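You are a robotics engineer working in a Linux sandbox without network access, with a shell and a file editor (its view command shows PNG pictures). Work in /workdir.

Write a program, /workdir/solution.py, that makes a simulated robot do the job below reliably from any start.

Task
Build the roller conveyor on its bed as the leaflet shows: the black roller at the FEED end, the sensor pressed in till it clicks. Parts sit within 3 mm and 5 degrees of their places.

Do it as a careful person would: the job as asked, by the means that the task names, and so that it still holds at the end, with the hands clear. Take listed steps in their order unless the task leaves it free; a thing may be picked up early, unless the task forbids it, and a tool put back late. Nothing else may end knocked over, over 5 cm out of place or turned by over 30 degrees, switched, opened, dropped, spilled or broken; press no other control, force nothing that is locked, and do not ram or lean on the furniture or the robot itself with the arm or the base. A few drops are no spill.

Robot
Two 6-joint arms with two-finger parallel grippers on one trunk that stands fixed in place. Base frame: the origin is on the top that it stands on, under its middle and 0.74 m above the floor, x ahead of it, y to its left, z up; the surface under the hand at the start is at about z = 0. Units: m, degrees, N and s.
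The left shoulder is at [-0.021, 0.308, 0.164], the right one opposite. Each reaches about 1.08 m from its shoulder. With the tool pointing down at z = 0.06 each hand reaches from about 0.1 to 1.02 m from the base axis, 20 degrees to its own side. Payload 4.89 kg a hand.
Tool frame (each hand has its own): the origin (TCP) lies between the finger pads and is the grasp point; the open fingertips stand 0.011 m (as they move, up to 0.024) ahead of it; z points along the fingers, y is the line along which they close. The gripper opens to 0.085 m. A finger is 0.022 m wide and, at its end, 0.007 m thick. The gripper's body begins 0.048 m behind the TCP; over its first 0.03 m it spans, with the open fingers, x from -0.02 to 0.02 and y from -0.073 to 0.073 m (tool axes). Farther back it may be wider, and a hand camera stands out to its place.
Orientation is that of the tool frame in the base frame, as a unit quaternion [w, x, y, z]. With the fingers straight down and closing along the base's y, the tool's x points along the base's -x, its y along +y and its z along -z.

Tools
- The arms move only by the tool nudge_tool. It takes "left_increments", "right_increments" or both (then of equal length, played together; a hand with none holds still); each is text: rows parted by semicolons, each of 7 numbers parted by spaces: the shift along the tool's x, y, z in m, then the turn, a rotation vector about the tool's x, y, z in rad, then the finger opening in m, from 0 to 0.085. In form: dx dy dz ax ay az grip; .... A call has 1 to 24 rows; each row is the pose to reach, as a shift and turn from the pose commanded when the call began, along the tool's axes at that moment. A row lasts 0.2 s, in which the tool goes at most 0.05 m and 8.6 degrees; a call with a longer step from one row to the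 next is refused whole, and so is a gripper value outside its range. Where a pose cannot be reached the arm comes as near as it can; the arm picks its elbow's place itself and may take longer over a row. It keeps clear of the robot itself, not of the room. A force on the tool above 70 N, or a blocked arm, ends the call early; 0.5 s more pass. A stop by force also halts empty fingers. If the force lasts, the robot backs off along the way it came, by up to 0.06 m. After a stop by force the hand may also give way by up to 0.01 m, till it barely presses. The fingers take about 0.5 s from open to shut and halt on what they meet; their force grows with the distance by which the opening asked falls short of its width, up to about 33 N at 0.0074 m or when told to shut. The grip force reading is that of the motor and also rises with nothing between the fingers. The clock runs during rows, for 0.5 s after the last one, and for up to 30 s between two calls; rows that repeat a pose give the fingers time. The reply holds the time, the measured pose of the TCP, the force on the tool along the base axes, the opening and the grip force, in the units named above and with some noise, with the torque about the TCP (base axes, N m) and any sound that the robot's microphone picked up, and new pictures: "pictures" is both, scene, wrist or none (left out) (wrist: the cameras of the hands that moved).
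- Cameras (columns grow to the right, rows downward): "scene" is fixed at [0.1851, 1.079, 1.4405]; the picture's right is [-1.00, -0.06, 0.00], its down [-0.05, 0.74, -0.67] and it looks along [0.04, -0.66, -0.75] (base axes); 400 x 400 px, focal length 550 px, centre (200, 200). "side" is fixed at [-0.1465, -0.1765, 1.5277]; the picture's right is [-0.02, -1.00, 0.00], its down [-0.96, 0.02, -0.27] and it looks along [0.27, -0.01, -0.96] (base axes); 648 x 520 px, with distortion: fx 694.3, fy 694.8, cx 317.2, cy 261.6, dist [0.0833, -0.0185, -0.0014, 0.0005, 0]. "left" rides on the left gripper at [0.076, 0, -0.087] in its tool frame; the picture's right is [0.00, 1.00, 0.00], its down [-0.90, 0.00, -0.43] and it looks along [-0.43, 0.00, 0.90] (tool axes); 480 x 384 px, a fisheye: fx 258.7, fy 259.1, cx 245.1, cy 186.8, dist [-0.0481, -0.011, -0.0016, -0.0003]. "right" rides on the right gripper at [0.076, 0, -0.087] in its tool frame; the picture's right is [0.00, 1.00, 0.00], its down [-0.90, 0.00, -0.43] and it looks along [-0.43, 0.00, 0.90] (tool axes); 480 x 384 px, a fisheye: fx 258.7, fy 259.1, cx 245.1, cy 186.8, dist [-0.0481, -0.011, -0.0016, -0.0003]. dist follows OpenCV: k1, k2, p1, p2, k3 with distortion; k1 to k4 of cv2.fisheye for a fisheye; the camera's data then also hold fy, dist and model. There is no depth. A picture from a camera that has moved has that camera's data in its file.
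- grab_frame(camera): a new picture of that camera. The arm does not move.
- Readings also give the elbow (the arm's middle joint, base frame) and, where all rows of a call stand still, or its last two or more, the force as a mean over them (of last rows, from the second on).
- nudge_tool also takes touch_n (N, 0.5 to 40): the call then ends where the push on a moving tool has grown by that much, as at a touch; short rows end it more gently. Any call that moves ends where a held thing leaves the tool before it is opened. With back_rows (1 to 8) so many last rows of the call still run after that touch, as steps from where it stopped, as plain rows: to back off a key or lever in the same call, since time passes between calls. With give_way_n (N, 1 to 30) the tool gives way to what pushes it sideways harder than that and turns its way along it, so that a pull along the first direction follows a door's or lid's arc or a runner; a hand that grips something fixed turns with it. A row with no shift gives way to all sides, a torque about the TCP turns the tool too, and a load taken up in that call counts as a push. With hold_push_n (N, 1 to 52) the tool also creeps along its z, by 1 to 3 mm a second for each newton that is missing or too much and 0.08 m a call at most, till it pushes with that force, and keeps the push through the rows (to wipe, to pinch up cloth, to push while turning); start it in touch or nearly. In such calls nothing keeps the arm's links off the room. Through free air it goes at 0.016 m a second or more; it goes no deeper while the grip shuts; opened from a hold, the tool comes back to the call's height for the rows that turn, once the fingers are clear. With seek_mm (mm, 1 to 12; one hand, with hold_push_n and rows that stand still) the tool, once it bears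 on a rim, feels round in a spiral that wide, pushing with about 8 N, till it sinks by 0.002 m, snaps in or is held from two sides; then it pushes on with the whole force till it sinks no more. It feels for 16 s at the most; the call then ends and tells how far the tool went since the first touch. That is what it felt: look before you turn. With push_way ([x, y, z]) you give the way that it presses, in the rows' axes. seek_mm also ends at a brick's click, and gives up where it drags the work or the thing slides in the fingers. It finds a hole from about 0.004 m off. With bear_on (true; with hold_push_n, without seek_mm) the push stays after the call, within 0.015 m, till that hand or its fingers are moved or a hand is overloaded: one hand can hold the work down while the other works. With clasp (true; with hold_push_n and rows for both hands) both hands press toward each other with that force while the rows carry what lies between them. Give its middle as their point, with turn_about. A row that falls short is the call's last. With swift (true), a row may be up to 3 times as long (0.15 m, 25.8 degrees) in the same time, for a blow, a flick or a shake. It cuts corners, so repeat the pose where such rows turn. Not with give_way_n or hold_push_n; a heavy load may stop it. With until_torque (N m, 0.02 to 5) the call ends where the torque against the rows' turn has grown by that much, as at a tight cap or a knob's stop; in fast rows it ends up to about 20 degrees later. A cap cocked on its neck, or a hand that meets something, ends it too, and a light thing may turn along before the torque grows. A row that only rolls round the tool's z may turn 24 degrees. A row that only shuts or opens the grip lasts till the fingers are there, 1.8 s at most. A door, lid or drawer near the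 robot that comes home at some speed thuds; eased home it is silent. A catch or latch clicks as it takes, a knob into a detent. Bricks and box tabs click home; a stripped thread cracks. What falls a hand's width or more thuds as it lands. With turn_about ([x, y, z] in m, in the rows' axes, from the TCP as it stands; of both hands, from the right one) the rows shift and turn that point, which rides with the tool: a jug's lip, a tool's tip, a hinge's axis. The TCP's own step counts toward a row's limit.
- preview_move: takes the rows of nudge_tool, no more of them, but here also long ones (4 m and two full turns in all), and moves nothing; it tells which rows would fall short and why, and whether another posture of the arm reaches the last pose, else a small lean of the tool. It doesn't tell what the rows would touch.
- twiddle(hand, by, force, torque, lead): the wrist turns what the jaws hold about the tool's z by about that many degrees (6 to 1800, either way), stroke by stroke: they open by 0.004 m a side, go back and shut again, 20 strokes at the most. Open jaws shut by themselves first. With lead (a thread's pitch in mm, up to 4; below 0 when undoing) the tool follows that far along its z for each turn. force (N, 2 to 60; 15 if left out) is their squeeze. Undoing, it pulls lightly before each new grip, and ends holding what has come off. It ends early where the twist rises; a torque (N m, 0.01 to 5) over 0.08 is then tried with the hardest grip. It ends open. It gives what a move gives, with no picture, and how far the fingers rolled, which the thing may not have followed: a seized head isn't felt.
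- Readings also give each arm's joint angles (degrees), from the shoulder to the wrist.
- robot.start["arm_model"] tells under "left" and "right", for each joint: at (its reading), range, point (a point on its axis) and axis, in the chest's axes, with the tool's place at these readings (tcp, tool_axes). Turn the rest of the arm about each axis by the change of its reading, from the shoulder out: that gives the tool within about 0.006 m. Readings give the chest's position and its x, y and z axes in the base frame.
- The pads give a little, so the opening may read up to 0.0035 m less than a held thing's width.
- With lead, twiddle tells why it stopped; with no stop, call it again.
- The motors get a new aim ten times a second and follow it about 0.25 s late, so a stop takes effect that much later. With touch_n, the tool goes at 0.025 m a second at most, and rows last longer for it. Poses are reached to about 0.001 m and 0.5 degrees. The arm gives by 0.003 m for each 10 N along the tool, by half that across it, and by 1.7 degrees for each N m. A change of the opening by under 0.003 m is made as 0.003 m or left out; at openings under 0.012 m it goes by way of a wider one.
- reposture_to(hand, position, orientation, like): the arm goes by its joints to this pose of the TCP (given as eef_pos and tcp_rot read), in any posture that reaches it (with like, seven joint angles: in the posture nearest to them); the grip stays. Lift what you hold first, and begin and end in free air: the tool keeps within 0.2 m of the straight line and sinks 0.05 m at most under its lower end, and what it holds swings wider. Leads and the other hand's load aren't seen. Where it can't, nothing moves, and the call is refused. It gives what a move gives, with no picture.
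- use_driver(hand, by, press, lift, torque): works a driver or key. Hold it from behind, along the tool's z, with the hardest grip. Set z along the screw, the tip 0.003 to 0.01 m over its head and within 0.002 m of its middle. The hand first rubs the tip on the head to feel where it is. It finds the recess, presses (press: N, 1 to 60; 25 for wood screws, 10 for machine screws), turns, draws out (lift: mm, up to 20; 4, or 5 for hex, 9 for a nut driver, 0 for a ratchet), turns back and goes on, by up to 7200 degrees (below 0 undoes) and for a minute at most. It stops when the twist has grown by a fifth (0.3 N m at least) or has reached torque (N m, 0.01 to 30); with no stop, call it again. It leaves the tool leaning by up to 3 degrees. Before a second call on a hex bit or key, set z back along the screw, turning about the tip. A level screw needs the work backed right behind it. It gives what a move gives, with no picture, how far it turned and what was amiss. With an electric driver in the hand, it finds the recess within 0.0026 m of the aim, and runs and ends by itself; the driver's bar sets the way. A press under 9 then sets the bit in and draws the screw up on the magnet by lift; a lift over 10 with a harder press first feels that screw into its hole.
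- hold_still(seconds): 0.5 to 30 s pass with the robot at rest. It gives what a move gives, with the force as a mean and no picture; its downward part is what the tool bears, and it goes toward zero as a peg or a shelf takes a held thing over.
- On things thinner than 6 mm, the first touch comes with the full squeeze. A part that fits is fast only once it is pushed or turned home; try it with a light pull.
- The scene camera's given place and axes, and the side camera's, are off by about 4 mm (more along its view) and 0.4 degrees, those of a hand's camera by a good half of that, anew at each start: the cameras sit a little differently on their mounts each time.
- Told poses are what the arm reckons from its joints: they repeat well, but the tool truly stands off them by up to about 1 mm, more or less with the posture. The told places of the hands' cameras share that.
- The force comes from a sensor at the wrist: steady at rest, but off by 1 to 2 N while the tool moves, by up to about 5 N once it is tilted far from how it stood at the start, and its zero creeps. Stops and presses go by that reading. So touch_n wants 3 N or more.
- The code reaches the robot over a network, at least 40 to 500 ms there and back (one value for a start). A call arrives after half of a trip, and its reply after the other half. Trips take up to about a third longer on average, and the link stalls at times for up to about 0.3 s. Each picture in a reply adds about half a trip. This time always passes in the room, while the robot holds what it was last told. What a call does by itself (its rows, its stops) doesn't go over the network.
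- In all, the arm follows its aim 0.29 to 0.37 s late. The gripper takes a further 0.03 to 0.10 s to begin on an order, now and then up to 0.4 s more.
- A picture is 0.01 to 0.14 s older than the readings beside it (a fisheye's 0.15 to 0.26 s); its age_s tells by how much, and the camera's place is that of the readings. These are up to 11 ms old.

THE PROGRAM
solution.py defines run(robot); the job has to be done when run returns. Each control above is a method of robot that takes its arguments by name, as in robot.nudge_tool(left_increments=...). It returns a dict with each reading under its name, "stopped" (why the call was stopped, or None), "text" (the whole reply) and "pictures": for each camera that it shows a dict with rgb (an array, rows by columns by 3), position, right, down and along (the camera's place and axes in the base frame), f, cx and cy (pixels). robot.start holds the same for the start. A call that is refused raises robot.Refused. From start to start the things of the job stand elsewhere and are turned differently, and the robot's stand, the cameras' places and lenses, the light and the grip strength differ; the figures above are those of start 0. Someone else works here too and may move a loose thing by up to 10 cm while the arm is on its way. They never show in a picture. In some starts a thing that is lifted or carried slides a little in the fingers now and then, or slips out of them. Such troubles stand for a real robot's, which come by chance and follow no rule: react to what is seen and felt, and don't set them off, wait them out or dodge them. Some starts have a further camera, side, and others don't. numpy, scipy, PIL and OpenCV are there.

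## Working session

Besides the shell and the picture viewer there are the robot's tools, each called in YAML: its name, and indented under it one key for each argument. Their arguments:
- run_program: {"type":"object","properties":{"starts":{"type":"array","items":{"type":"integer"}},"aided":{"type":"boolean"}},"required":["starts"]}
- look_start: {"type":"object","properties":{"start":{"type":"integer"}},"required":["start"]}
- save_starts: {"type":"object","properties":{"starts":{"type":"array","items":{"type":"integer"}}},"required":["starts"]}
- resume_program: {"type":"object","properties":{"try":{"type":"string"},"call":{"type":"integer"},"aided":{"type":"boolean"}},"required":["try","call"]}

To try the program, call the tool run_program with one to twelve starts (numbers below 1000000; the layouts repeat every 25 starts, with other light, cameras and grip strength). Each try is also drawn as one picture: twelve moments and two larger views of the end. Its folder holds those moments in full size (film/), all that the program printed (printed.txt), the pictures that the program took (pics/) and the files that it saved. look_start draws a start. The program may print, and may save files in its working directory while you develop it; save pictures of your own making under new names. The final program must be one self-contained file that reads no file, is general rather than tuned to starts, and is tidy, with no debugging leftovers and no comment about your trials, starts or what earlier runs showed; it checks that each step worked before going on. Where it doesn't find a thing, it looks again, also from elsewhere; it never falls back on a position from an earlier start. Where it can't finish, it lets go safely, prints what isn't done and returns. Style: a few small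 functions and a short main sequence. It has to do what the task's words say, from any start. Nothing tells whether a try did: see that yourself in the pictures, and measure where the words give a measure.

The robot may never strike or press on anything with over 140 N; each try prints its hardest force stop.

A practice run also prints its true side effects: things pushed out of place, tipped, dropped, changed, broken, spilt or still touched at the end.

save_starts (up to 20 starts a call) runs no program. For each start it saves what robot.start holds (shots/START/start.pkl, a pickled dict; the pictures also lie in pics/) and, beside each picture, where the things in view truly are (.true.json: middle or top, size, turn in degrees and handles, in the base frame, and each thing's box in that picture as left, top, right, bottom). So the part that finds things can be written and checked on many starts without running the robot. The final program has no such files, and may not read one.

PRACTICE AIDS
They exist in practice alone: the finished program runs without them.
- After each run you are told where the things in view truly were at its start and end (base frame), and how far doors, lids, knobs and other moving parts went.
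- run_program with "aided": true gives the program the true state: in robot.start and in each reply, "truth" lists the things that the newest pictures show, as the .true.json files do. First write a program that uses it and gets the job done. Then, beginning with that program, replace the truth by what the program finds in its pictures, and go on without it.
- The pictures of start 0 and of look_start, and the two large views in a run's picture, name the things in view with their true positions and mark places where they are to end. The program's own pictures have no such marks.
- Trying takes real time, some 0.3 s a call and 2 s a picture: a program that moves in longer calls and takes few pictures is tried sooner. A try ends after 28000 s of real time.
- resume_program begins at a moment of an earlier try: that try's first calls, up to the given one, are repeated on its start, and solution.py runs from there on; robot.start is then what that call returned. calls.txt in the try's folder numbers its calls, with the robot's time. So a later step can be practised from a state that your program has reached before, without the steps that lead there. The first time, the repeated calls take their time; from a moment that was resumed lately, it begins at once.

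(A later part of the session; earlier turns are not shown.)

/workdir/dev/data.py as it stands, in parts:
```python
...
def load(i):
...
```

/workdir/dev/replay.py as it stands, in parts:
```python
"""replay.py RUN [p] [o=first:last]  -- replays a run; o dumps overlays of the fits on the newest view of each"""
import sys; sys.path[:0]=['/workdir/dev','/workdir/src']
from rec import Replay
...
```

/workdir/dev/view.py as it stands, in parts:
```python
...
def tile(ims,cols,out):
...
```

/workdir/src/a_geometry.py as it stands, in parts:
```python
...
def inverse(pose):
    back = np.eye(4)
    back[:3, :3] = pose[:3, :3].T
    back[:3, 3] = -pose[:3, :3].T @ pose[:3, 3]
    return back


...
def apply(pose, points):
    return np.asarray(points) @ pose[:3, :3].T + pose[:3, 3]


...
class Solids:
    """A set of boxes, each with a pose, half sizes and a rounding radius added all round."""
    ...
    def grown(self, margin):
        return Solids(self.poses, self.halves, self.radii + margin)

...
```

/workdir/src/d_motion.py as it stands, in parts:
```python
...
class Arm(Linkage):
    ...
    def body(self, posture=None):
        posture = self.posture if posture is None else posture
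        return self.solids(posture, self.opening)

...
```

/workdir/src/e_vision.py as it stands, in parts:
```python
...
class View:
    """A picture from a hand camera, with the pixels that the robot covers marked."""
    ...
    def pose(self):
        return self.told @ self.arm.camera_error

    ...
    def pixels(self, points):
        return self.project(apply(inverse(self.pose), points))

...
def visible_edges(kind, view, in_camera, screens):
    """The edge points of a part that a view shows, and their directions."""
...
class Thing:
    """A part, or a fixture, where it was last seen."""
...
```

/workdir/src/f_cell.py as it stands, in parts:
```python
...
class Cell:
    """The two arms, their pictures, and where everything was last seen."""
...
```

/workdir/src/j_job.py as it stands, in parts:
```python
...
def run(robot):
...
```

run_program:
  starts: [17,0]

```text
start 17: the program ran to its end; ended at 757 s after 384 calls; force stops 0; side effects: line arch is still touched; picture: runs/016_start17/film.png
truly, at the start (base frame, m): side frame middle [0.39, -0.297, 0.039], turned -79.0 degrees; guide rail middle [0.151, -0.238, 0.008], turned 137.0 degrees; side frame middle [0.442, -0.287, 0.039], turned -79.0 degrees; guide rail middle [0.292, -0.283, 0.008], turned -100.0 degrees; drive roller middle [0.233, 0.387, 0.018], turned -89.0 degrees; roller middle [0.234, 0.347, 0.018], turned -89.0 degrees; roller middle [0.234, 0.307, 0.018], turned -89.0 degrees; roller middle [0.323, 0.561, 0.012], turned -45.0 degrees; roller middle [0.232, 0.467, 0.018], turned -89.0 degrees; roller middle [0.232, 0.427, 0.018], turned -89.0 degrees; sensor arch middle [0.584, 0.365, 0.058], turned 82.0 degrees; end stop middle [0.445, 0.13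, 0.044], turned 2.0 degrees; counting sensor middle [0.471, 0.274, 0.012], turned 134.0 degrees; leaflet middle [0.604, 0.024, 0.133], turned -91.0 degrees; frame rack middle [0.416, -0.292, 0.009], turned -79.0 degrees; slotted block middle [0.445, 0.13, 0.009], turned 2.0 degrees
truly, at the end (base frame, m): side frame middle [0.349, 0.048, 0.043], turned 91.0 degrees; guide rail middle [0.35, 0.049, 0.07], turned 91.0 degrees; side frame middle [0.27, 0.048, 0.043], turned 90.0 degrees; guide rail middle [0.27, 0.048, 0.07], turned -90.0 degrees; drive roller middle [0.309, 0.148, 0.051], turned 91.0 degrees; roller middle [0.31, 0.028, 0.051], turned 91.0 degrees; roller middle [0.309, 0.108, 0.051], turned -89.0 degrees; roller middle [0.311, -0.052, 0.051], turned -89.0 degrees; roller middle [0.31, 0.068, 0.051], turned -89.0 degrees; roller middle [0.311, -0.012, 0.051], turned 91.0 degrees; sensor arch middle [0.583, 0.366, 0.088], turned 82.0 degrees; end stop middle [0.312, -0.098, 0.048], turned 90.0 degrees; counting sensor middle [0.471, 0.274, 0.012], turned 134.0 degrees; arch stand middle [0.41, 0.415, 0.009], turned 0.0 degrees; slotted block middle [0.445, 0.13, 0.009], turned 2.0 degrees; leaflet middle [0.604, 0.024, 0.133], turned -91.0 degrees
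e [0.0, 0.0, -0.0, 0.0, -0.0, 0.0] 0.00
    lowered [ 0.  -0.1 14.3] [-1.  -0.5 -0.6]
    STOP right stopped in row 3 (right hand): it sank and bears again, or is held from two sides; the commanded pose is now the measured one [0.3487 0.1325 0.0929] 0.012
    sought [-0.7 -0.3  3.9] [-0.3 -0.1  0.2]
    placed [1.0, 0.6, 0.6, -0.0, -0.2, -0.1] support 0.85
guide rail
    look guide rail [ 0.29  -0.284  0.011] 0.19 2 [([0.2914, -0.284, 0.0089], 0.91)]
    lookalikes [0.91, 0.68]
  left lean 2/0 0.034 0.034 0.3 [-0.     0.     0.028]
    hover [-0.2, -0.2, -0.7, 1.5, -0.0, -0.0] support 0.90
    confirm guide rail support 0.82 share 0.98
    down [-0.9, -0.1, -0.0, -0.1, -0.0, -0.3] [ 0.4 -0.3  0.3]
    grip 0.012 [-0.9, -0.1, -0.1, 0.5, 0.0, -0.3] [ 0.  -0.1 -0.1]
    in hand [-0.0, 0.3, -0.1, -0.0, 0.2, 0.2] support 0.96 1.00
    in hand [-0.0, 0.1, -0.1, -0.0, 0.2, -0.0] support 0.96 0.96
    bed [-0.2, 0.8, 0.1, -0.0, 0.0, 0.1] 0.95
    support side frame [0.0, 0.0, 0.0, -0.0, -0.0, 0.0] 0.00
    lowered [-0.1 -0.4  9.7] [ 0.8 -0.2 -0.8]
    sought [ 1.3 -0.3  0.1] [-1.8 -4.6  5.9]
    placed [0.3, -1.0, 0.7, -0.0, -0.1, -0.4] support 0.96
end stop
    look end stop [0.445 0.13  0.045] 0.13 2 [([0.4442, 0.1307, 0.0437], 0.86)]
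    lookalikes [0.86]
  left lean 2/0 0.034 0.034 0.3 [-0.    -0.     0.071]
    hover [0.4, 0.2, 0.1, 0.2, -0.2, -0.7] support 0.87
    confirm end stop support 0.93 share 0.99
    down [-0.7, 0.5, 0.6, -0.1, -0.0, -0.0] [0.5 0.3 0.3]
    grip 0.012 [-0.7, 0.5, 0.5, -0.1, 0.1, 0.5] [0.6 0.1 0.5]
    in hand [-2.4, 0.4, 1.4, -0.2, 1.5, 0.6] support 0.57 0.97
    in hand [-0.1, -0.2, -0.2, 0.1, -0.1, -0.1] support 0.94 0.96
    bed [-0.8, -0.0, 0.0, -0.0, 0.0, 0.0] 0.72
    lowered [-0.2 -1.3  8.4] [ 0.2 -2.8 -1.4]
    sought [ 4.1 -0.3  0.1] [-13.1  -2.2   6.9]
    placed [-0.9, -1.9, 0.5, 0.2, 0.2, 0.1] support 1.00
sensor arch
    look sensor arch [0.583 0.366 0.082] 0.16 2 [([0.5837, 0.3664, 0.082], 0.82)]
    lookalikes [0.82]
  left lean 1/0 0.054 0.054 0.3 [-0.    -0.     0.122]
    hover [-0.0, 0.1, -0.1, 0.1, 0.0, -0.1] support 0.74
    confirm sensor arch support 0.50 share 0.99
    down [-0.6, -0.0, 0.7, 0.1, 0.1, 0.4] [0.7 0.5 0.1]
    grip 0.032 [-0.6, -0.1, 0.4, 0.2, 0.1, 0.4] [0.3 0.2 0.4]
    in hand [-0.2, -0.3, -0.1, 0.0, -0.0, -0.2] support 0.56 0.56
    route: none [0.04 0.04] [0.01247678 0.01203528] [  8.   9. 110.  -0.  -1. -17.] [-43.   3. 116.   0.  -0.  43.]
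SETBACK the sensor arch does not go into its seat

start 0: the program ran to its end; ended at 814 s after 508 calls; force stops 0; side effects: line arch is still touched; picture: runs/016_start0/film.png
truly, at the start (base frame, m): side frame middle [0.405, -0.608, 0.039], turned -99.0 degrees; guide rail middle [0.046, -0.587, 0.008], turned -51.0 degrees; side frame middle [0.459, -0.616, 0.039], turned -99.0 degrees; guide rail middle [0.305, -0.56, 0.008], turned -91.0 degrees; drive roller middle [0.232, 0.045, 0.018], turned -87.0 degrees; roller middle [0.234, 0.006, 0.018], turned -87.0 degrees; roller middle [0.236, -0.034, 0.018], turned -87.0 degrees; roller middle [0.295, 0.286, 0.012], turned -31.0 degrees; roller middle [0.147, 0.126, 0.015], turned 103.0 degrees; roller middle [0.23, 0.085, 0.018], turned -87.0 degrees; sensor arch middle [0.38, 0.229, 0.062], turned 12.0 degrees; end stop middle [0.454, -0.132, 0.044], turned -34.0 degrees; counting sensor middle [0.367, -0.03, 0.012], turned 36.0 degrees; leaflet middle [0.618, -0.165, 0.133], turned -88.0 degrees; slotted block middle [0.454, -0.132, 0.009], turned -34.0 degrees; frame rack middle [0.432, -0.612, 0.009], turned -99.0 degrees
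truly, at the end (base frame, m): side frame middle [0.347, -0.253, 0.043], turned 90.0 degrees; guide rail middle [0.347, -0.253, 0.07], turned 90.0 degrees; side frame middle [0.267, -0.253, 0.043], turned 90.0 degrees; guide rail middle [0.267, -0.254, 0.07], turned 90.0 degrees; drive roller middle [0.307, -0.153, 0.051], turned -90.0 degrees; roller middle [0.307, -0.273, 0.051], turned -90.0 degrees; roller middle [0.307, -0.193, 0.051], turned -89.0 degrees; roller middle [0.308, -0.313, 0.051], turned -90.0 degrees; roller middle [0.308, -0.353, 0.051], turned -90.0 degrees; roller middle [0.307, -0.233, 0.051], turned -90.0 degrees; sensor arch middle [0.38, 0.228, 0.092], turned 12.0 degrees; end stop middle [0.307, -0.398, 0.048], turned -90.0 degrees; counting sensor middle [0.367, -0.03, 0.012], turned 36.0 degrees; arch stand middle [0.37, 0.119, 0.009], turned -13.0 degrees; roller cradle middle [0.231, 0.065, 0.006], turned -87.0 degrees; slotted block middle [0.454, -0.132, 0.009], turned -34.0 degrees
e rail
    look guide rail [ 0.304 -0.558  0.01 ] 0.19 2 [([0.3044, -0.5596, 0.0083], 0.93)]
    lookalikes [0.93, 0.68]
  right lean 1/0 0.034 0.034 0.3 [-0.     0.     0.028]
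    hover [0.2, -0.0, 0.1, -0.2, -0.0, -0.0] support 0.94
    confirm guide rail support 0.96 share 0.98
    down [-0.2, -0.2, -0.2, -0.1, 0.1, -0.0] [-0.3 -0.3  0.3]
    grip 0.0119 [-0.3, -0.0, -0.4, 0.4, -0.0, -0.0] [-0.4 -0.3  1.5]
    in hand [-0.1, -0.4, -0.7, 0.0, 1.4, -0.1] support 0.94 1.00
    in hand [-0.3, 0.8, 0.1, 0.0, -0.5, 0.7] support 0.07 0.96
    bed [0.4, 0.4, 0.2, -0.0, -0.0, -0.1] 0.79
    support side frame [0.0, 0.0, 0.0, 0.0, 0.0, -0.0] 0.00
    lowered [ 0.3 -0.3  3.1] [-0.7 -0.2 -0.1]
    STOP right stopped in row 3 (right hand): it sank and bears again, or is held from two sides; the commanded pose is now the measured one [ 0.2656 -0.2537  0.0922] 0.0119
    sought [-1.3 -0.3  1.5] [0.4 0.8 0.6]
    placed [1.0, -1.2, 0.7, 0.1, -0.1, -0.0] support 0.97
end stop
    look end stop [ 0.454 -0.132  0.045] 0.13 2 [([0.4528, -0.1321, 0.0434], 0.96)]
    lookalikes [0.96]
  right lean 1/0 0.034 0.034 0.3 [-0.    -0.     0.071]
    hover [0.1, -0.1, 0.6, 0.1, -0.2, -0.0] support 0.94
    confirm end stop support 0.87 share 0.99
    down [-0.3, -0.3, -0.4, 0.2, -0.0, -0.1] [-0.3  0.2  0. ]
    grip 0.0119 [-0.2, -0.4, -0.5, 0.2, -0.0, -0.1] [-0.8  0.2  0.4]
    in hand [-1.1, 0.4, 0.2, -0.1, -0.2, 0.6] support 0.90 1.00
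    in hand [1.0, -0.3, -0.3, -0.0, 0.5, -0.4] support 0.89 0.97
    bed [-0.3, -0.2, -0.2, 0.0, -0.0, 0.1] 0.75
    lowered [-0.2 -0.5  8.9] [-1.2 -0.8 -0.2]
    STOP right stopped in row 3 (right hand): it sank and bears again, or is held from two sides; the commanded pose is now the measured one [ 0.3064 -0.3988  0.0833] 0.0119
    sought [ 0.5 -1.   0. ] [-0.5 -0.5  1.2]
    placed [-1.0, -0.5, -0.1, 0.2, 0.1, -0.1] support 0.99
sensor arch
    look sensor arch [0.379 0.229 0.086] 0.16 2 [([0.3804, 0.2297, 0.0858], 0.73)]
    lookalikes [0.73]
  right lean 3/0 0.054 0.054 0.3 [-0.    -0.     0.122]
    hover [0.1, -0.1, 0.2, -0.1, -0.2, 0.1] support 0.66
    confirm sensor arch support 0.45 share 0.79
    down [0.1, -0.1, -0.2, 0.3, 0.1, -0.3] [-0.3  0.   0.2]
    grip 0.032 [0.3, -0.1, -0.5, 0.4, 0.0, -0.3] [-0.5 -0.2  0.2]
    in hand [-0.6, -0.5, 0.9, 0.0, 0.2, 0.0] support 0.59 0.65
    route: none [0.04 0.04] [0.01033106 0.01203628] [54. 36. 70.  2. -2. 48.] [ -2. -33. 141.  -0.   0.   1.]
SETBACK the sensor arch does not go into its seat
```

```bash
cd /workdir; grep -v "confirm\|lookalikes\|hover\|grip \|down " runs/016_start0/printed.txt | cut -c1-200 | sed -n 2,150p; grep -n "SETBACK\|route\|preview" runs/016_start17/printed.txt | cut -c1-200
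```

```text
side frame
    look side frame [ 0.404 -0.608  0.042] 0.19 2 [([0.4041, -0.6077, 0.0424], 0.86)]
  right lean 0/0 0.032 0.032 0.3 [-0.     0.     0.047]
    in hand [2.4, 0.1, 0.6, 0.0, -2.6, 0.0] support 0.27 0.40
SETBACK the side frame slipped out of the fingers
side frame
    look side frame [ 0.35  -0.284  0.005] 0.19 2 [([0.3492, -0.2395, 0.0458], 0.5)]
    look side frame [ 0.349 -0.24   0.046] 0.19 2 [([0.3489, -0.25, 0.046], 0.85)]
  left lean 1/0 0.032 0.032 0.3 [-0.     0.     0.047]
    in hand [-0.0, 0.1, 0.1, 0.0, 0.1, 0.1] support 0.97 0.96
    in hand [0.0, -0.0, -0.1, -0.0, 0.2, -0.0] support 0.95 0.95
    bed [0.1, 0.1, 0.5, 0.0, 0.0, -0.0] 0.82
    lowered [0.1 0.4 0.5] [ 0.2 -0.4  0.9]
    placed [0.1, -0.3, 0.2, 0.0, 0.2, 0.0] support 0.94
side frame
    look side frame [ 0.457 -0.616  0.041] 0.19 2 [([0.4573, -0.6157, 0.0417], 0.83)]
  right lean 0/0 0.032 0.032 0.3 [-0.     0.     0.047]
    in hand [-0.1, -0.3, -0.4, -0.1, 0.5, -0.2] support 0.90 0.91
    in hand [-0.5, 0.6, 1.5, 0.2, -2.6, 0.7] support 0.10 0.68
    bed [-0.9, -0.6, -0.3, -0.0, -0.0, 0.0] 0.91
    lowered [1.  0.4 5.4] [-0.3 -0.1  1. ]
    sought [-1.2 -1.6  5. ] [0.9 5.6 2. ]
    in hand [-0.1, 0.0, -0.1, 0.0, -0.1, 0.0] support 0.52 0.56
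    bed [0.1, -2.2, -0.3, -0.1, 0.0, 0.1] 0.34
    lowered [-1.1 -0.4 14.8] [-1.7  0.3  0.7]
    STOP right stopped in row 3 (right hand): it sank and bears again, or is held from two sides; the commanded pose is now the measured one [ 0.2657 -0.2515  0.0648] 0.0099
    sought [-3.5 -1.3  4.8] [ 0.1 -0.5 -0.2]
    in hand [0.7, -0.0, 0.1, 0.0, -0.2, -0.1] support 0.76 0.72
    bed [0.1, -0.5, -0.6, -0.1, -0.0, 0.1] 0.25
    lowered [-0.3  0.2 16.7] [ 0.   0.4 -1.1]
    STOP right stopped in row 3 (right hand): it sank and bears again, or is held from two sides; the commanded pose is now the measured one [ 0.2671 -0.2516  0.0645] 0.0099
    sought [-2.1 -2.2  4.5] [-0.5 -0.3  0.9]
    in hand [-0.2, 0.1, 0.9, 0.1, -1.7, -0.2] support 0.62 0.87
    bed [-0.1, -3.1, 0.0, -0.1, -0.1, -0.0] 0.68
    lowered [ 0.9 -0.4 15.8] [-0.3  0.  -0.8]
    STOP right stopped in row 3 (right hand): it sank and bears again, or is held from two sides; the commanded pose is now the measured one [ 0.2674 -0.2517  0.0648] 0.0099
    sought [ 1.1 -2.6  3.8] [-0.8 -0.5  1.1]
    placed [2.5, 0.2, 0.3, -0.0, 0.1, -0.1] support 0.93
black roller
    look black roller [0.231 0.045 0.019] 0.14 2 [([0.2322, 0.0451, 0.0182], 0.88)]
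  right lean 0/0 0.0285 0.046 0.3 [-0.    -0.     0.023]
    in hand [-0.3, 0.1, -0.0, -0.0, 0.2, 0.0] support 0.85 0.87
    in hand [-0.3, -0.2, -0.1, 0.0, 0.1, -0.1] support 0.84 0.84
    bed [3.5, 0.3, -0.0, -0.1, -0.0, 0.0] 0.84
    support side frame [0.2, 0.0, -0.1, -0.0, -0.0, -0.0] 0.91
    support side frame [-0.9, 0.3, -0.3, -0.0, 0.0, 0.0] 0.62
    lowered [ 0.2  0.2 -0.4] [0.  0.4 1.3]
    placed [-0.9, 0.4, -0.4, -0.0, -0.0, -0.0] support 0.94
silver roller
    look silver roller [ 0.236 -0.035  0.019] 0.14 2 [([0.2352, -0.0351, 0.0178], 0.9), ([0.1454, 0.1285, 0.0156], 0.89)]
  right lean 0/0 0.0285 0.0285 0.3 [-0.     0.     0.019]
    in hand [-0.8, -0.0, -0.7, 0.0, 0.8, 0.2] support 0.72 0.82
    in hand [-0.1, -0.0, -0.0, 0.0, 0.0, -0.0] support 0.65 0.68
    bed [0.0, -0.1, 0.2, -0.1, 0.1, 0.0] 0.82
    support side frame [-0.4, -0.0, 0.1, -0.0, 0.0, -0.0] 0.89
    support side frame [-1.4, -0.2, 0.1, -0.0, -0.0, 0.0] 0.81
    lowered [ 0.3 -0.1  0.1] [-0.6 -0.4  0.5]
    placed [-0.9, 0.3, 0.2, 0.0, 0.0, -0.1] support 0.83
silver roller
    look silver roller [0.23  0.084 0.02 ] 0.14 2 [([0.2304, 0.085, 0.0181], 0.78), ([0.147, 0.1277, 0.0157], 0.63)]
  right lean 0/0 0.046 0.0285 0.3 [-0.    -0.     0.019]
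    in hand [0.6, -0.2, 0.3, 0.0, -1.7, 0.1] support 0.69 0.77
    in hand [-0.1, 0.1, -0.0, -0.0, 0.0, 0.1] support 0.77 0.79
    bed [0.1, -0.2, -0.0, -0.1, 0.0, 0.0] 0.79
    support side frame [-0.0, 0.1, 0.0, 0.0, 0.0, 0.0] 0.86
    support side frame [-0.3, -0.0, 0.3, 0.0, -0.0, -0.0] 0.87
    lowered [ 1.  -0.  -0.7] [-0.6  0.   0.7]
    placed [-0.2, 0.5, 0.3, 0.0, -0.1, -0.1] support 0.80
silver roller
    look silver roller [0.234 0.005 0.02 ] 0.14 2 [([0.2344, 0.0052, 0.018], 0.83), ([0.1476, 0.1261, 0.0134], 0.51)]
  right lean 0/0 0.046 0.0285 0.3 [-0.    -0.     0.019]
    in hand [-0.0, -0.1, 0.1, 0.0, 0.2, -0.1] support 0.68 0.71
    in hand [-0.2, 0.1, -0.2, -0.0, 0.2, 0.0] support 0.82 0.78
    bed [-0.2, 0.1, -0.3, -0.1, -0.0, -0.0] 0.80
    support side frame [0.1, -0.3, 0.3, 0.0, -0.0, -0.0] 0.82
    support side frame [0.1, -0.1, 0.3, 0.0, -0.0, 0.0] 0.87
    lowered [ 0.1  0.3 -1.1] [-1.3  0.1  4.3]
    placed [-0.8, 0.4, -0.1, 0.0, 0.1, 0.0] support 0.80
silver roller
    look silver roller [0.294 0.286 0.013] 0.14 2 [([0.2953, 0.2849, 0.0123], 0.62)]
  right lean 15/0 0.046 0.0285 0.3 [-0.     0.005  0.019]
    in hand [-1.0, 0.4, -0.9, -0.1, 0.6, 0.4] support 0.35 0.57
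    in hand [1.1, -0.4, -0.7, 0.1, 0.4, -0.3] support 0.50 0.66
    bed [-0.1, -0.2, 0.0, -0.0, 0.0, 0.1] 0.78
    support side frame [-0.2, 0.2, 0.0, -0.0, 0.0, 0.0] 0.88
    support side frame [0.1, -0.1, -0.0, 0.0, -0.0, -0.0] 0.85
    lowered [ 0.4 -0.3 -0.2] [-1.  -0.2  0.7]
    placed [0.0, -0.3, 0.1, -0.0, 0.1, -0.1] support 0.82
silver roller
SETBACK no silver roller can be taken to its seat
silver roller
    look silver roller [0.147 0.128 0.018] 0.14 2 [([0.147, 0.1273, 0.0157], 0.67), ([0.2407, -0.0724, 0.016], 0.46)]
  right lean 15/0 0.046 0.0285 0.3 [-0.    -0.005  0.019]
SETBACK the silver roller is no longer where it was seen
silver roller
    look silver roller [0.147 0.127 0.016] 0.14 2 [([0.249, -0.0696, 0.0184], 0.51), ([0.0646, 0.174, 0.0128], 0.5)]
    look silver roller [0.065 0.174 0.013] 0.14 2 [([0.0649, 0.1734, 0.0133], 0.53)]
  left lean 15/0 0.046 0.0285 0.3 [-0.     0.005  0.019]
    in hand [-0.9, -0.1, 0.1, 0.0, 2.1, -0.1] support 0.52 0.75
    in hand [0.1, 0.1, -0.8, -0.0, -0.7, -0.1] support 0.68 0.74
    bed [-0.0, 0.8, 0.2, -0.0, 0.0, -0.0] 0.73
    support side frame [-0.1, -0.1, -0.1, -0.0, 0.0, 0.0] 0.92
    support side frame [0.1, 0.1, -0.1, 0.0, -0.0, 0.0] 0.82
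    lowered [-0.3 -0.1 -0.1] [0.3 0.2 0.8]
    placed [1.0, 0.2, 0.0, -0.0, -0.0, -0.2] support 0.80
guide rail
    look guide rail [ 0.045 -0.588  0.009] 0.19 2 [([0.0449, -0.5871, 0.0082], 0.95)]
  right lean 15/15 0.034 0.034 0.3 [-0.046  0.     0.03 ]
    in hand [0.3, -0.5, -0.6, 0.0, 1.2, 0.0] support 0.93 1.00
    in hand [-0.5, 0.8, 0.3, -0.1, -1.2, 0.5] support 0.59 0.91
    bed [-0.5, -1.1, -0.1, 0.0, -0.1, -0.0] 0.87
    support side frame [0.0, 0.0, 0.0, 0.0, 0.0, 0.0] 0.00
    lowered [0.8 0.6 0.5] [-0.1  1.   0.6]
    placed [-0.2, 0.3, 0.6, -0.0, 0.0, 0.1] support 0.95
guide rail
    look guide rail [ 0.304 -0.558  0.01 ] 0.19 2 [([0.3044, -0.5596, 0.0083], 0.93)]
  right lean 1/0 0.034 0.034 0.3 [-0.     0.     0.028]
    in hand [-0.1, -0.4, -0.7, 0.0, 1.4, -0.1] support 0.94 1.00
    in hand [-0.3, 0.8, 0.1, 0.0, -0.5, 0.7] support 0.07 0.96
    bed [0.4, 0.4, 0.2, -0.0, -0.0, -0.1] 0.79
    support side frame [0.0, 0.0, 0.0, 0.0, 0.0, -0.0] 0.00
    lowered [ 0.3 -0.3  3.1] [-0.7 -0.2 -0.1]
    STOP right stopped in row 3 (right hand): it sank and bears again, or is held from two sides; the commanded pose is now the measured one [ 0.2656 -0.2537  0.0922] 0.0119
    sought [-1.3 -0.3  1.5] [0.4 0.8 0.6]
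    placed [1.0, -1.2, 0.7, 0.1, -0.1, -0.0] support 0.97
end stop
    look end stop [ 0.454 -0.132  0.045] 0.13 2 [([0.4528, -0.1321, 0.0434], 0.96)]
  right lean 1/0 0.034 0.034 0.3 [-0.    -0.     0.071]
    in hand [-1.1, 0.4, 0.2, -0.1, -0.2, 0.6] support 0.90 1.00
    in hand [1.0, -0.3, -0.3, -0.0, 0.5, -0.4] support 0.89 0.97
    bed [-0.3, -0.2, -0.2, 0.0, -0.0, 0.1] 0.75
    lowered [-0.2 -0.5  8.9] [-1.2 -0.8 -0.2]
    STOP right stopped in row 3 (right hand): it sank and bears again, or is held from two sides; the commanded pose is now the measured one [ 0.3064 -0.3988  0.0833] 0.0119
    sought [ 0.5 -1.   0. ] [-0.5 -0.5  1.2]
    placed [-1.0, -0.5, -0.1, 0.2, 0.1, -0.1] support 0.99
sensor arch
    look sensor arch [0.379 0.229 0.086] 0.16 2 [([0.3804, 0.2297, 0.0858], 0.73)]
  right lean 3/0 0.054 0.054 0.3 [-0.    -0.     0.122]
    in hand [-0.6, -0.5, 0.9, 0.0, 0.2, 0.0] support 0.59 0.65
    route: none [0.04 0.04] [0.01033106 0.01203628] [54. 36. 70.  2. -2. 48.] [ -2. -33. 141.  -0.   0.   1.]
SETBACK the sensor arch does not go into its seat
196:    route: none [0.04 0.04] [0.01247678 0.01203528] [  8.   9. 110.  -0.  -1. -17.] [-43.   3. 116.   0.  -0.  43.]
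197:SETBACK the sensor arch does not go into its seat
```

View /workdir/runs/016_start0/film.png

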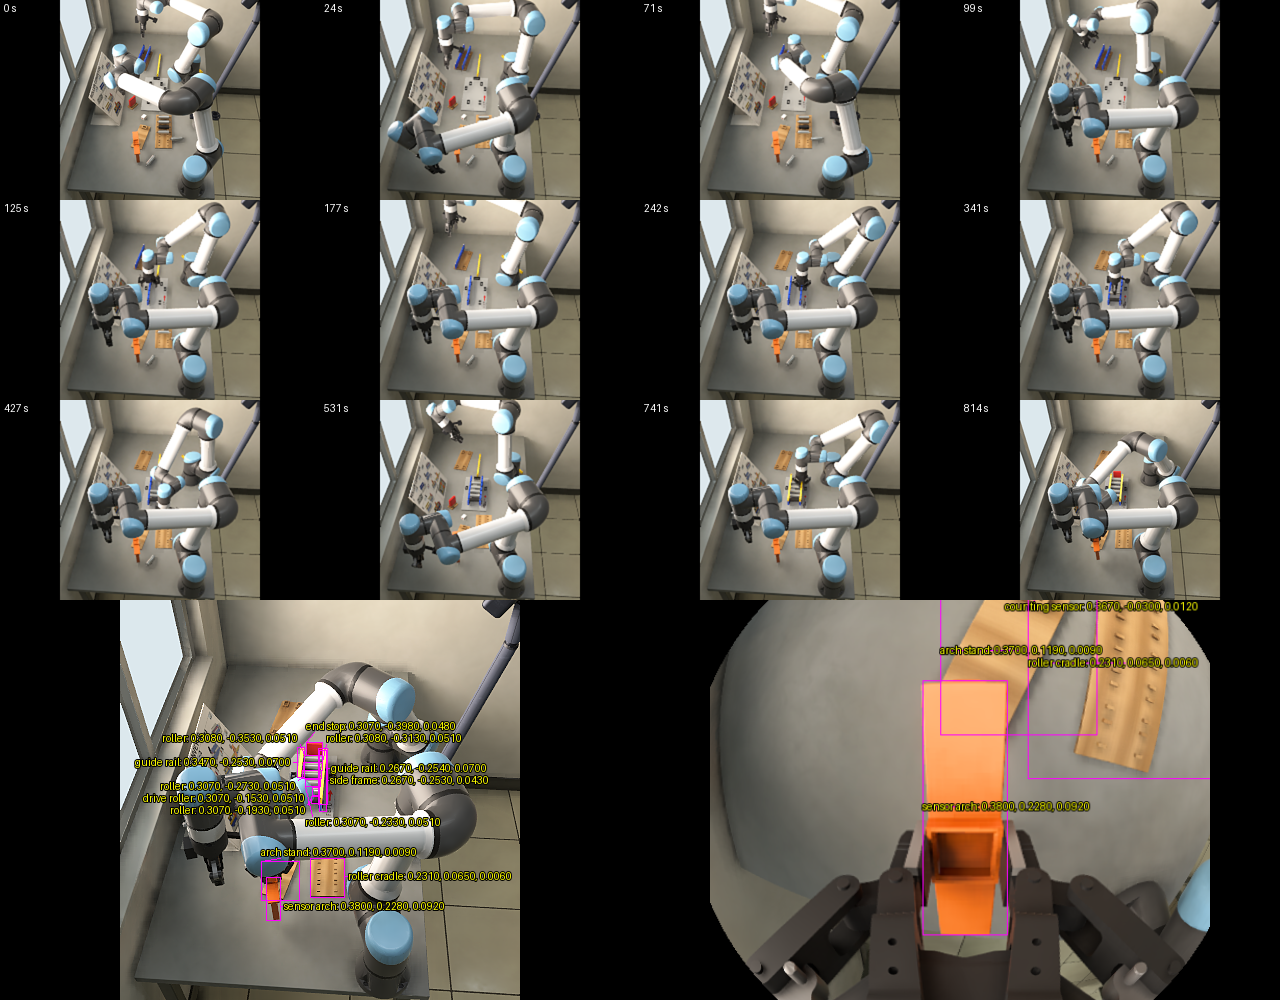

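```bash
cd /workdir; cat dev/view.py; cat > dev/calls.py <<'E'
import pickle,sys,numpy as np
s,c=pickle.load(open(f'/workdir/runs/{sys.argv[1]}/rec.pkl','rb'))
lo,hi=int(sys.argv[2]),int(sys.argv[3])
for i,(n,k,r) in enumerate(c):
    if lo<=i+1<=hi:
        side='left' if 'left_increments' in k or k.get('camera')=='left' else 'right'
        if n=='nudge_tool' and not isinstance(r,str):
            extra=[l for l in r['text'].split('\n') if not l.startswith(('time_s','left','right','chest'))]
            print(i+1,r['time_s'],side,len(k[side+'_increments'].split(';')),{a:b for a,b in k.items() if 'incr' not in a and a!='push_way'},r[side+'_eef_pos'],r[side+'_grip_width'],r[side+'_ft_force'],[e[:170] for e in extra])
        elif n!='preview_move': print(i+1,n,side)
E
python3 dev/calls.py 016_start0 62 125; ls runs/016_start0/pics | head -60 | tr '\n' ' '
```

```text
import pickle,sys,cv2,numpy as np
def undist(pic,f=420,W=640,Hh=520,rot=True):
    K=np.array([[pic['f'],0,pic['cx']],[0,pic['fy'],pic['cy']],[0,0,1]])
    P=np.array([[f,0,W/2],[0,f,Hh/2],[0,0,1]])
    m1,m2=cv2.fisheye.initUndistortRectifyMap(K,np.array(pic['dist']),np.eye(3),P,(W,Hh),cv2.CV_32FC1)
    im=cv2.remap(pic['rgb'],m1,m2,cv2.INTER_CUBIC)
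    return im[::-1,::-1] if rot else im
def tile(ims,cols,out):
    h=max(i.shape[0] for i in ims); w=max(i.shape[1] for i in ims)
    rows=(len(ims)+cols-1)//cols
    M=np.zeros((h*rows,w*cols,3),np.uint8)
    for k,im in enumerate(ims):
        if im.ndim==2: im=np.dstack([im]*3)
        M[k//cols*h:k//cols*h+im.shape[0],k%cols*w:k%cols*w+im.shape[1]]=im
    cv2.imwrite(out,M[:,:,::-1])
63 99.4 right 9 {} [0.4942, -0.5604, 0.2106] 0.0853 [0.4, 1.0, 0.9] []
64 grab_frame right
65 102.0 right 4 {} [0.4941, -0.5605, 0.2106] 0.032 [-0.1, 1.3, 1.2] []
67 105.9 right 15 {} [0.4039, -0.6074, 0.1015] 0.032 [0.0, 0.0, 0.2] []
68 grab_frame right
69 107.8 right 5 {'touch_n': 6} [0.4038, -0.6075, 0.0855] 0.032 [-0.1, -0.2, 0.1] []
70 110.5 right 10 {'touch_n': 6} [0.4045, -0.6079, 0.0551] 0.032 [-0.5, -0.5, 0.2] []
71 112.1 right 4 {} [0.4045, -0.6079, 0.0552] 0.0099 [-0.6, -0.5, 0.5] []
72 114.4 right 8 {} [0.4045, -0.6078, 0.0859] 0.0099 [-0.4, -0.9, -1.8] []
73 grab_frame right
75 118.9 right 18 {} [0.4197, -0.3915, 0.1984] 0.0099 [-0.3, -0.3, -1.9] []
76 123.0 right 17 {} [0.3501, -0.2473, 0.086] 0.0 [0.2, -0.6, 6.6] []
77 125.5 right 4 {} [0.3499, -0.2473, 0.086] 0.0853 [-0.3, 0.5, -0.6] []
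79 127.6 right 7 {} [0.3499, -0.254, 0.1966] 0.0853 [-0.1, 0.0, -0.2] []
80 grab_frame right
82 130.9 right 12 {} [0.3984, -0.194, 0.1731] 0.0853 [0.1, 0.9, 1.3] []
83 grab_frame right
85 134.0 right 9 {} [0.3273, -0.2183, 0.2398] 0.0853 [0.1, -0.2, -0.1] []
86 grab_frame right
88 137.1 right 11 {} [0.3494, -0.2948, 0.2354] 0.0853 [-0.5, -1.3, -1.0] []
89 grab_frame right
91 142.4 right 19 {} [0.46, -0.4037, 0.4193] 0.0853 [-0.5, 0.6, -0.2] []
92 144.3 left 4 {} [0.4588, 0.4028, 0.4212] 0.0323 [-0.1, 0.0, 0.2] []
94 147.7 left 13 {} [0.5197, -0.016, 0.2945] 0.0323 [0.0, 0.3, -0.6] []
95 150.9 left 13 {} [0.3504, -0.2498, 0.1046] 0.0323 [0.6, -0.2, -0.1] []
96 grab_frame left
97 152.8 left 5 {'touch_n': 6} [0.3503, -0.2505, 0.0897] 0.0323 [0.1, 0.0, 0.2] []
98 155.5 left 10 {'touch_n': 6} [0.3495, -0.2506, 0.0599] 0.0323 [0.4, -0.3, 0.0] []
99 157.2 left 4 {} [0.3499, -0.2505, 0.0601] 0.0099 [3.0, 0.5, 0.0] []
100 159.5 left 8 {} [0.3496, -0.2503, 0.0896] 0.0099 [0.1, -0.1, -1.8] []
101 grab_frame left
103 161.4 left 5 {} [0.3487, -0.2511, 0.0837] 0.0099 [0.4, 0.4, -0.8] []
104 grab_frame left
105 163.3 left 5 {'touch_n': 6} [0.3496, -0.2505, 0.0759] 0.0099 [0.6, -0.2, -1.0] []
106 166.3 left 14 {'touch_n': 6} [0.3495, -0.2504, 0.0603] 0.0099 [0.2, -0.4, 0.9] ["stopped in row 12 (left hand): the force on the tool changed by as much as was asked; the commanded pose now lies on the row's line, as far along as the tool got"]
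107 168.0 left 4 {} [0.3495, -0.2504, 0.0602] 0.0323 [0.2, -0.2, 0.3] []
108 170.3 left 8 {} [0.3493, -0.2504, 0.1049] 0.0323 [0.2, -0.1, -0.8] []
109 grab_frame left
111 173.8 left 13 {} [0.5408, 0.0518, 0.3167] 0.0323 [-0.1, 0.2, 0.5] []
112 177.0 left 13 {} [0.4621, 0.4043, 0.4169] 0.0323 [0.4, -0.9, -0.3] []
114 180.2 right 12 {} [0.4783, -0.6381, 0.2354] 0.0853 [-0.4, 0.1, 0.0] []
115 grab_frame right
117 182.9 right 9 {} [0.5478, -0.5683, 0.2097] 0.0853 [-0.2, 1.3, 1.3] []
118 grab_frame right
119 185.6 right 4 {} [0.5478, -0.5684, 0.2098] 0.0323 [-0.3, 0.9, 1.2] []
121 189.3 right 15 {} [0.4567, -0.6156, 0.0997] 0.0323 [-0.2, -0.2, -0.1] []
122 grab_frame right
123 191.2 right 5 {'touch_n': 6} [0.4574, -0.6155, 0.0857] 0.0323 [-0.5, -0.1, -0.3] []
124 194.1 right 11 {'touch_n': 6} [0.4572, -0.6156, 0.0551] 0.0323 [-0.5, 0.1, -0.2] []
125 195.8 right 4 {} [0.4572, -0.6156, 0.0553] 0.0099 [-0.4, 0.2, -0.3] []
000_left.json 000_left.png 000_right.json 000_right.png 000_scene.json 000_scene.png 000_side.json 000_side.png 006_right.json 006_right.png 009_right.json 009_right.png 013_left.json 013_left.png 016_left.json 016_left.png 020_left.json 020_left.png 023_left.json 023_left.png 027_right.json 027_right.png 030_right.json 030_right.png 037_right.json 037_right.png 040_right.json 040_right.png 044_right.json 044_right.png 047_right.json 047_right.png 056_left.json 056_left.png 060_left.json 060_left.png 063_left.json 063_left.png 067_left.json 067_left.png 074_right.json 074_right.png 078_right.json 078_right.png 083_right.json 083_right.png 089_right.json 089_right.png 098_right.json 098_right.png 101_right.json 101_right.png 105_right.json 105_right.png 108_right.json 108_right.png 117_left.json 117_left.png 123_left.json 123_left.png 
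```

```bash
cd /workdir; cat > dev/pics.py <<'E'
import pickle,sys,numpy as np,cv2
from view import tile
s,c=pickle.load(open(f'/workdir/runs/{sys.argv[1]}/rec.pkl','rb'))
ims=[]
for k in sys.argv[2:]:
    p=list(c[int(k)-1][2]['pictures'].values())[0]; im=np.ascontiguousarray(p['rgb'][::-1,::-1]); cv2.putText(im,k,(4,16),0,0.6,(255,255,0),2); ims.append(im)
tile(ims,3,'/workdir/dev/v.png')
E
python3 dev/calls.py 016_start0 126 150 | cut -c1-130; python3 dev/pics.py 016_start0 73 101 104 127 131 136
```

```text
126 198.0 right 8 {} [0.4572, -0.6165, 0.085] 0.0099 [-0.3, 0.2, -1.4] []
127 grab_frame right
129 202.7 right 18 {} [0.3968, -0.3666, 0.2089] 0.0099 [-0.5, -0.2, -1.4] []
130 206.8 right 17 {} [0.271, -0.2499, 0.0806] 0.0099 [-0.1, -0.2, -1.2] []
131 grab_frame right
132 208.6 right 5 {'touch_n': 6} [0.2694, -0.2494, 0.077] 0.0099 [-0.2, 0.2, -0.2] ["stopped in row 5 (right hand): the force on t
133 211.2 right 14 {'touch_n': 6} [0.2702, -0.2496, 0.0655] 0.0099 [-0.3, -0.1, 1.0] ["stopped in row 10 (right hand): the force o
134 228.6 right 3 {'hold_push_n': 10, 'seek_mm': 4} [0.268, -0.2516, 0.0651] 0.0099 [0.9, 5.6, 2.0] ['the right tool went since th
135 230.8 right 8 {} [0.2681, -0.2531, 0.0826] 0.0099 [-0.3, 0.5, -1.4] []
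137 232.6 right 5 {} [0.2693, -0.2501, 0.084] 0.0099 [-0.5, -0.2, -1.2] []
138 grab_frame right
139 234.4 right 5 {'touch_n': 6} [0.268, -0.2506, 0.0771] 0.0099 [-2.6, 1.5, 2.7] []
140 235.8 right 15 {'touch_n': 6} [0.2681, -0.2506, 0.0748] 0.0099 [-1.7, 0.3, 0.7] ["stopped in row 4 (right hand): the force on 
141 242.1 right 3 {'hold_push_n': 10, 'seek_mm': 4} [0.2657, -0.2515, 0.0648] 0.0099 [0.1, -0.5, -0.2] ['the right tool went since
142 244.4 right 8 {} [0.2661, -0.2517, 0.0836] 0.0099 [-0.5, 0.4, -1.6] []
144 246.2 right 5 {} [0.2688, -0.2503, 0.084] 0.0099 [-0.1, 0.4, -1.2] []
145 grab_frame right
146 247.8 right 5 {'touch_n': 6} [0.2687, -0.2494, 0.0772] 0.0099 [-0.8, -1.0, 0.4] ["stopped in row 5 (right hand): the force on 
147 249.2 right 15 {'touch_n': 6} [0.2689, -0.2492, 0.0767] 0.0099 [0.0, 0.4, -1.1] ["stopped in row 4 (right hand): the force on 
148 254.9 right 3 {'hold_push_n': 10, 'seek_mm': 4} [0.2671, -0.2516, 0.0645] 0.0099 [-0.5, -0.3, 0.9] ['the right tool went since
149 257.2 right 8 {} [0.2675, -0.2517, 0.084] 0.0099 [0.3, -0.1, -1.2] []Traceback (most recent call last):
  File "/workdir/dev/pics.py", line 6, in <module>
    p=list(c[int(k)-1][2]['pictures'].values())[0]; im=np.ascontiguousarray(p['rgb'][::-1,::-1]); cv2.putText(im,k,(4,16),0,0.6,(255,255,0),2); ims.append(im)
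      ~~~~~~~~~~~~~~~~~~~~~~~~~~~~~~~~~~~~~~~~~^^^
IndexError: list index out of range
```

```bash
cd /workdir; python3 dev/pics.py 016_start0 73 101 104 127 131 138
```

```text
(no output)
```

View /workdir/dev/v.png

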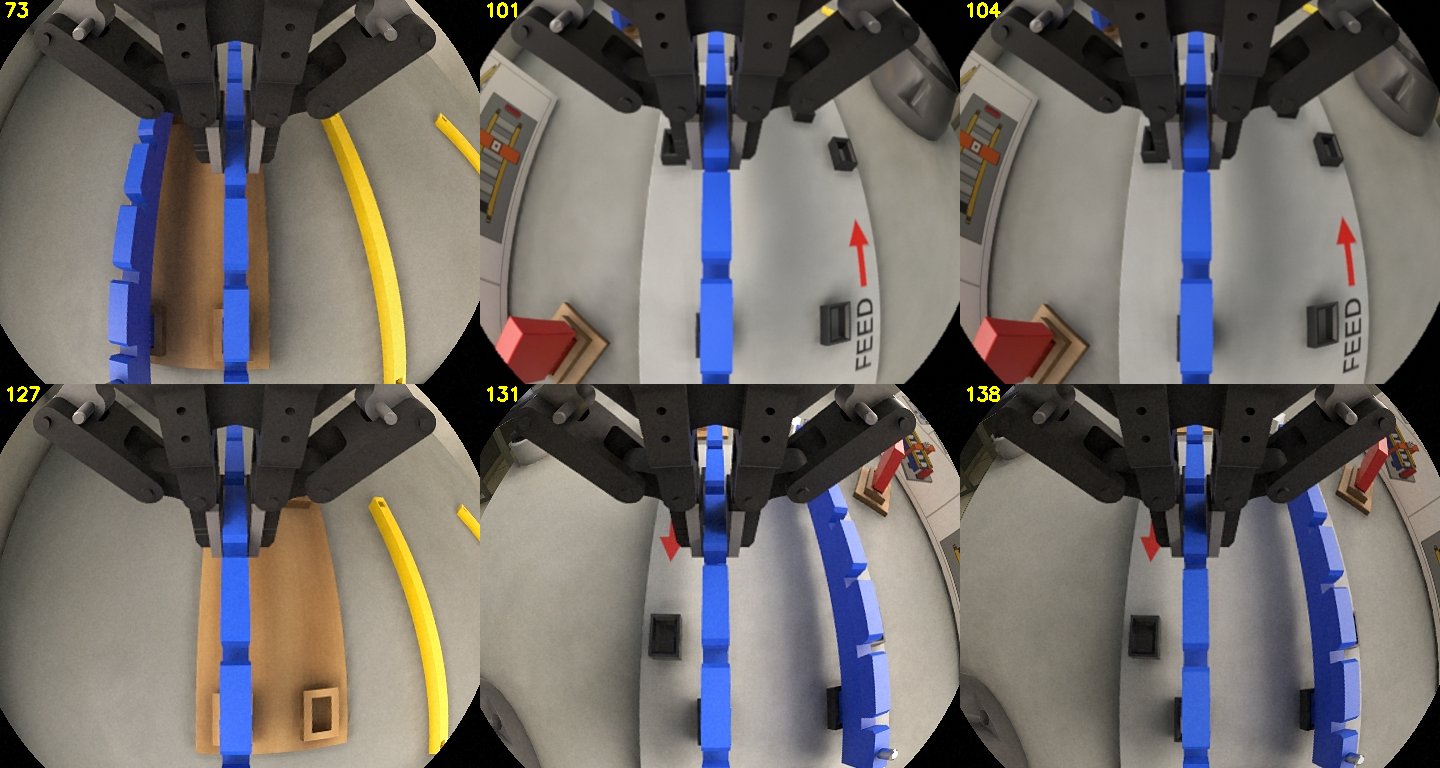

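```bash
cd /workdir; cat > dev/rec.py <<'E'
import pickle,time,sys
def hook(calls_len,states):
    """record light cell state at each snap"""
    import f_cell
    orig=f_cell.Cell.snap
    def T(t): return t and (t.kind.name,t.pose.copy(),float(t.support))
    def snap(c,arm):
        v=orig(c,arm); v.k=calls_len()
        states[v.k]=dict(side=arm.side,caller=sys._getframe(1).f_code.co_name,arms={a.side:(a.pose.copy(),a.opening,T(a.load)) for a in c.arms},
                         loose=[T(t) for t in c.loose],placed=[T(t) for t in c.placed],bed=T(c.bed),leaflet=T(c.leaflet))
        states['cal']={a.side:(a.camera_error.copy(),a.white.copy()) for a in c.arms}
        return v
    f_cell.Cell.snap=snap
class Recorder:
    """Wraps the robot, keeps every call and reply for offline replay."""
    def __init__(s,robot):
        s.robot=robot; s.start=robot.start; s.Refused=robot.Refused; s.calls=[]; s.states={}
        hook(lambda:len(s.calls),s.states)
    def __getattr__(s,name):
        f=getattr(s.robot,name)
        def call(**kw):
            try: r=f(**kw)
            except s.Refused as e:
                s.calls.append((name,kw,str(e))); raise
            s.calls.append((name,kw,r))
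            if name=='grab_frame': print(f'      #{len(s.calls)}',end='')
            return r
        return call
    def save(s):
        pickle.dump((s.start,s.calls),open('rec.pkl','wb')); pickle.dump(s.states,open('states.pkl','wb'))
class Replay:
    class Refused(Exception): pass
    def __init__(s,path): s.start,s.calls=pickle.load(open(path,'rb')); s.k=0
    def __getattr__(s,name):
        def call(**kw):
            if s.k>=len(s.calls): raise SystemExit('replay over')
            n,k,r=s.calls[s.k]; s.k+=1
            if n!=name: raise SystemExit(f'replay diverged at {s.k}: {n} vs {name}')
            if isinstance(r,str): raise s.Refused(r)
            return r
        return call
E
cat > dev/mkstates.py <<'E'
import sys,pickle,io,contextlib; sys.path[:0]=['/workdir/dev','/workdir/src']
import rec,j_job
R=rec.Replay(f'/workdir/runs/{sys.argv[1]}/rec.pkl'); S={}; rec.hook(lambda:R.k,S)
try:
    with contextlib.redirect_stdout(io.StringIO()): j_job.run(R)
except SystemExit as e: print(e)
pickle.dump(S,open(f'/workdir/runs/{sys.argv[1]}/states.pkl','wb')); print(R.k,len(R.calls))
E
cat > dev/past.py <<'E'
"""Past(run).at(k) -> (cell, arm, view) as they were at the snap of call k"""
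import sys,pickle; sys.path[:0]=['/workdir/dev','/workdir/src']
from j_job import *
from view import tile
KINDS={k.name:k for k in [*KIT,BED,LEAFLET]}
def thing(t): return t and Thing(KINDS[t[0]],t[1].copy(),t[2])
class Past:
    def __init__(s,run):
        s.start,s.calls=pickle.load(open(f'/workdir/runs/{run}/rec.pkl','rb')); s.S=pickle.load(open(f'/workdir/runs/{run}/states.pkl','rb'))
        s.cell=Cell(s); s.keys=[k for k in s.S if k!='cal']
        for a in s.cell.arms: a.camera_error,a.white=s.S['cal'][a.side]
    def at(s,k):
        c,d=s.cell,s.S[k]
        for a in c.arms: p,a.opening,l=d['arms'][a.side]; a.pose=p; a.load=thing(l)
        c.loose=[thing(t) for t in d['loose']]; c.placed=[thing(t) for t in d['placed']]; c.bed=thing(d['bed']); c.leaflet=thing(d['leaflet'])
        arm=[a for a in c.arms if a.side==d['side']][0]; pic=s.calls[k-1][2]['pictures'][arm.side]
        v=View(pic,arm,(arm.body()+arm.other.body()+MAST).grown(0.001)); v.k=k
        return c,arm,v
def overlay(things,v,label='',screens=Solids(),size=480,zoom=True):
    px=[v.pixels(apply(t.pose,visible_edges(t.kind,v,inverse(v.pose)@t.pose,screens)[0])) for t in things]
    allpx=np.concatenate(px) if px and zoom else np.zeros((0,2))
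    if not len(allpx): allpx=np.array([[15,15.],[465,369]])
    lo,hi=allpx.min(0),allpx.max(0); c=(lo+hi)/2; z=size/max((hi-lo).max()+30,90)
    A=np.array([[-z,0,size/2+z*c[0]],[0,-z,size/2+z*c[1]]])
    im=cv2.warpAffine(np.uint8(np.clip(v.image/v.arm.white*170,0,255)),A,(size,size),flags=cv2.INTER_CUBIC)
    for p,col in zip(px,itertools.cycle([(0,255,0),(255,0,255),(255,255,0),(0,255,255)])):
        for u,w in p@A[:,:2].T+A[:,2]: cv2.circle(im,(int(round(u)),int(round(w))),1,col,-1)
    cv2.putText(im,f'{v.k} {label}',(4,16),0,0.5,(255,255,0),1); return im
def sheet(ims,cols=3): tile(ims,cols,'/workdir/dev/v.png')
E
(python3 dev/mkstates.py 016_start0 & python3 dev/mkstates.py 016_start17; wait)
```

```text
384 384
508 508
```

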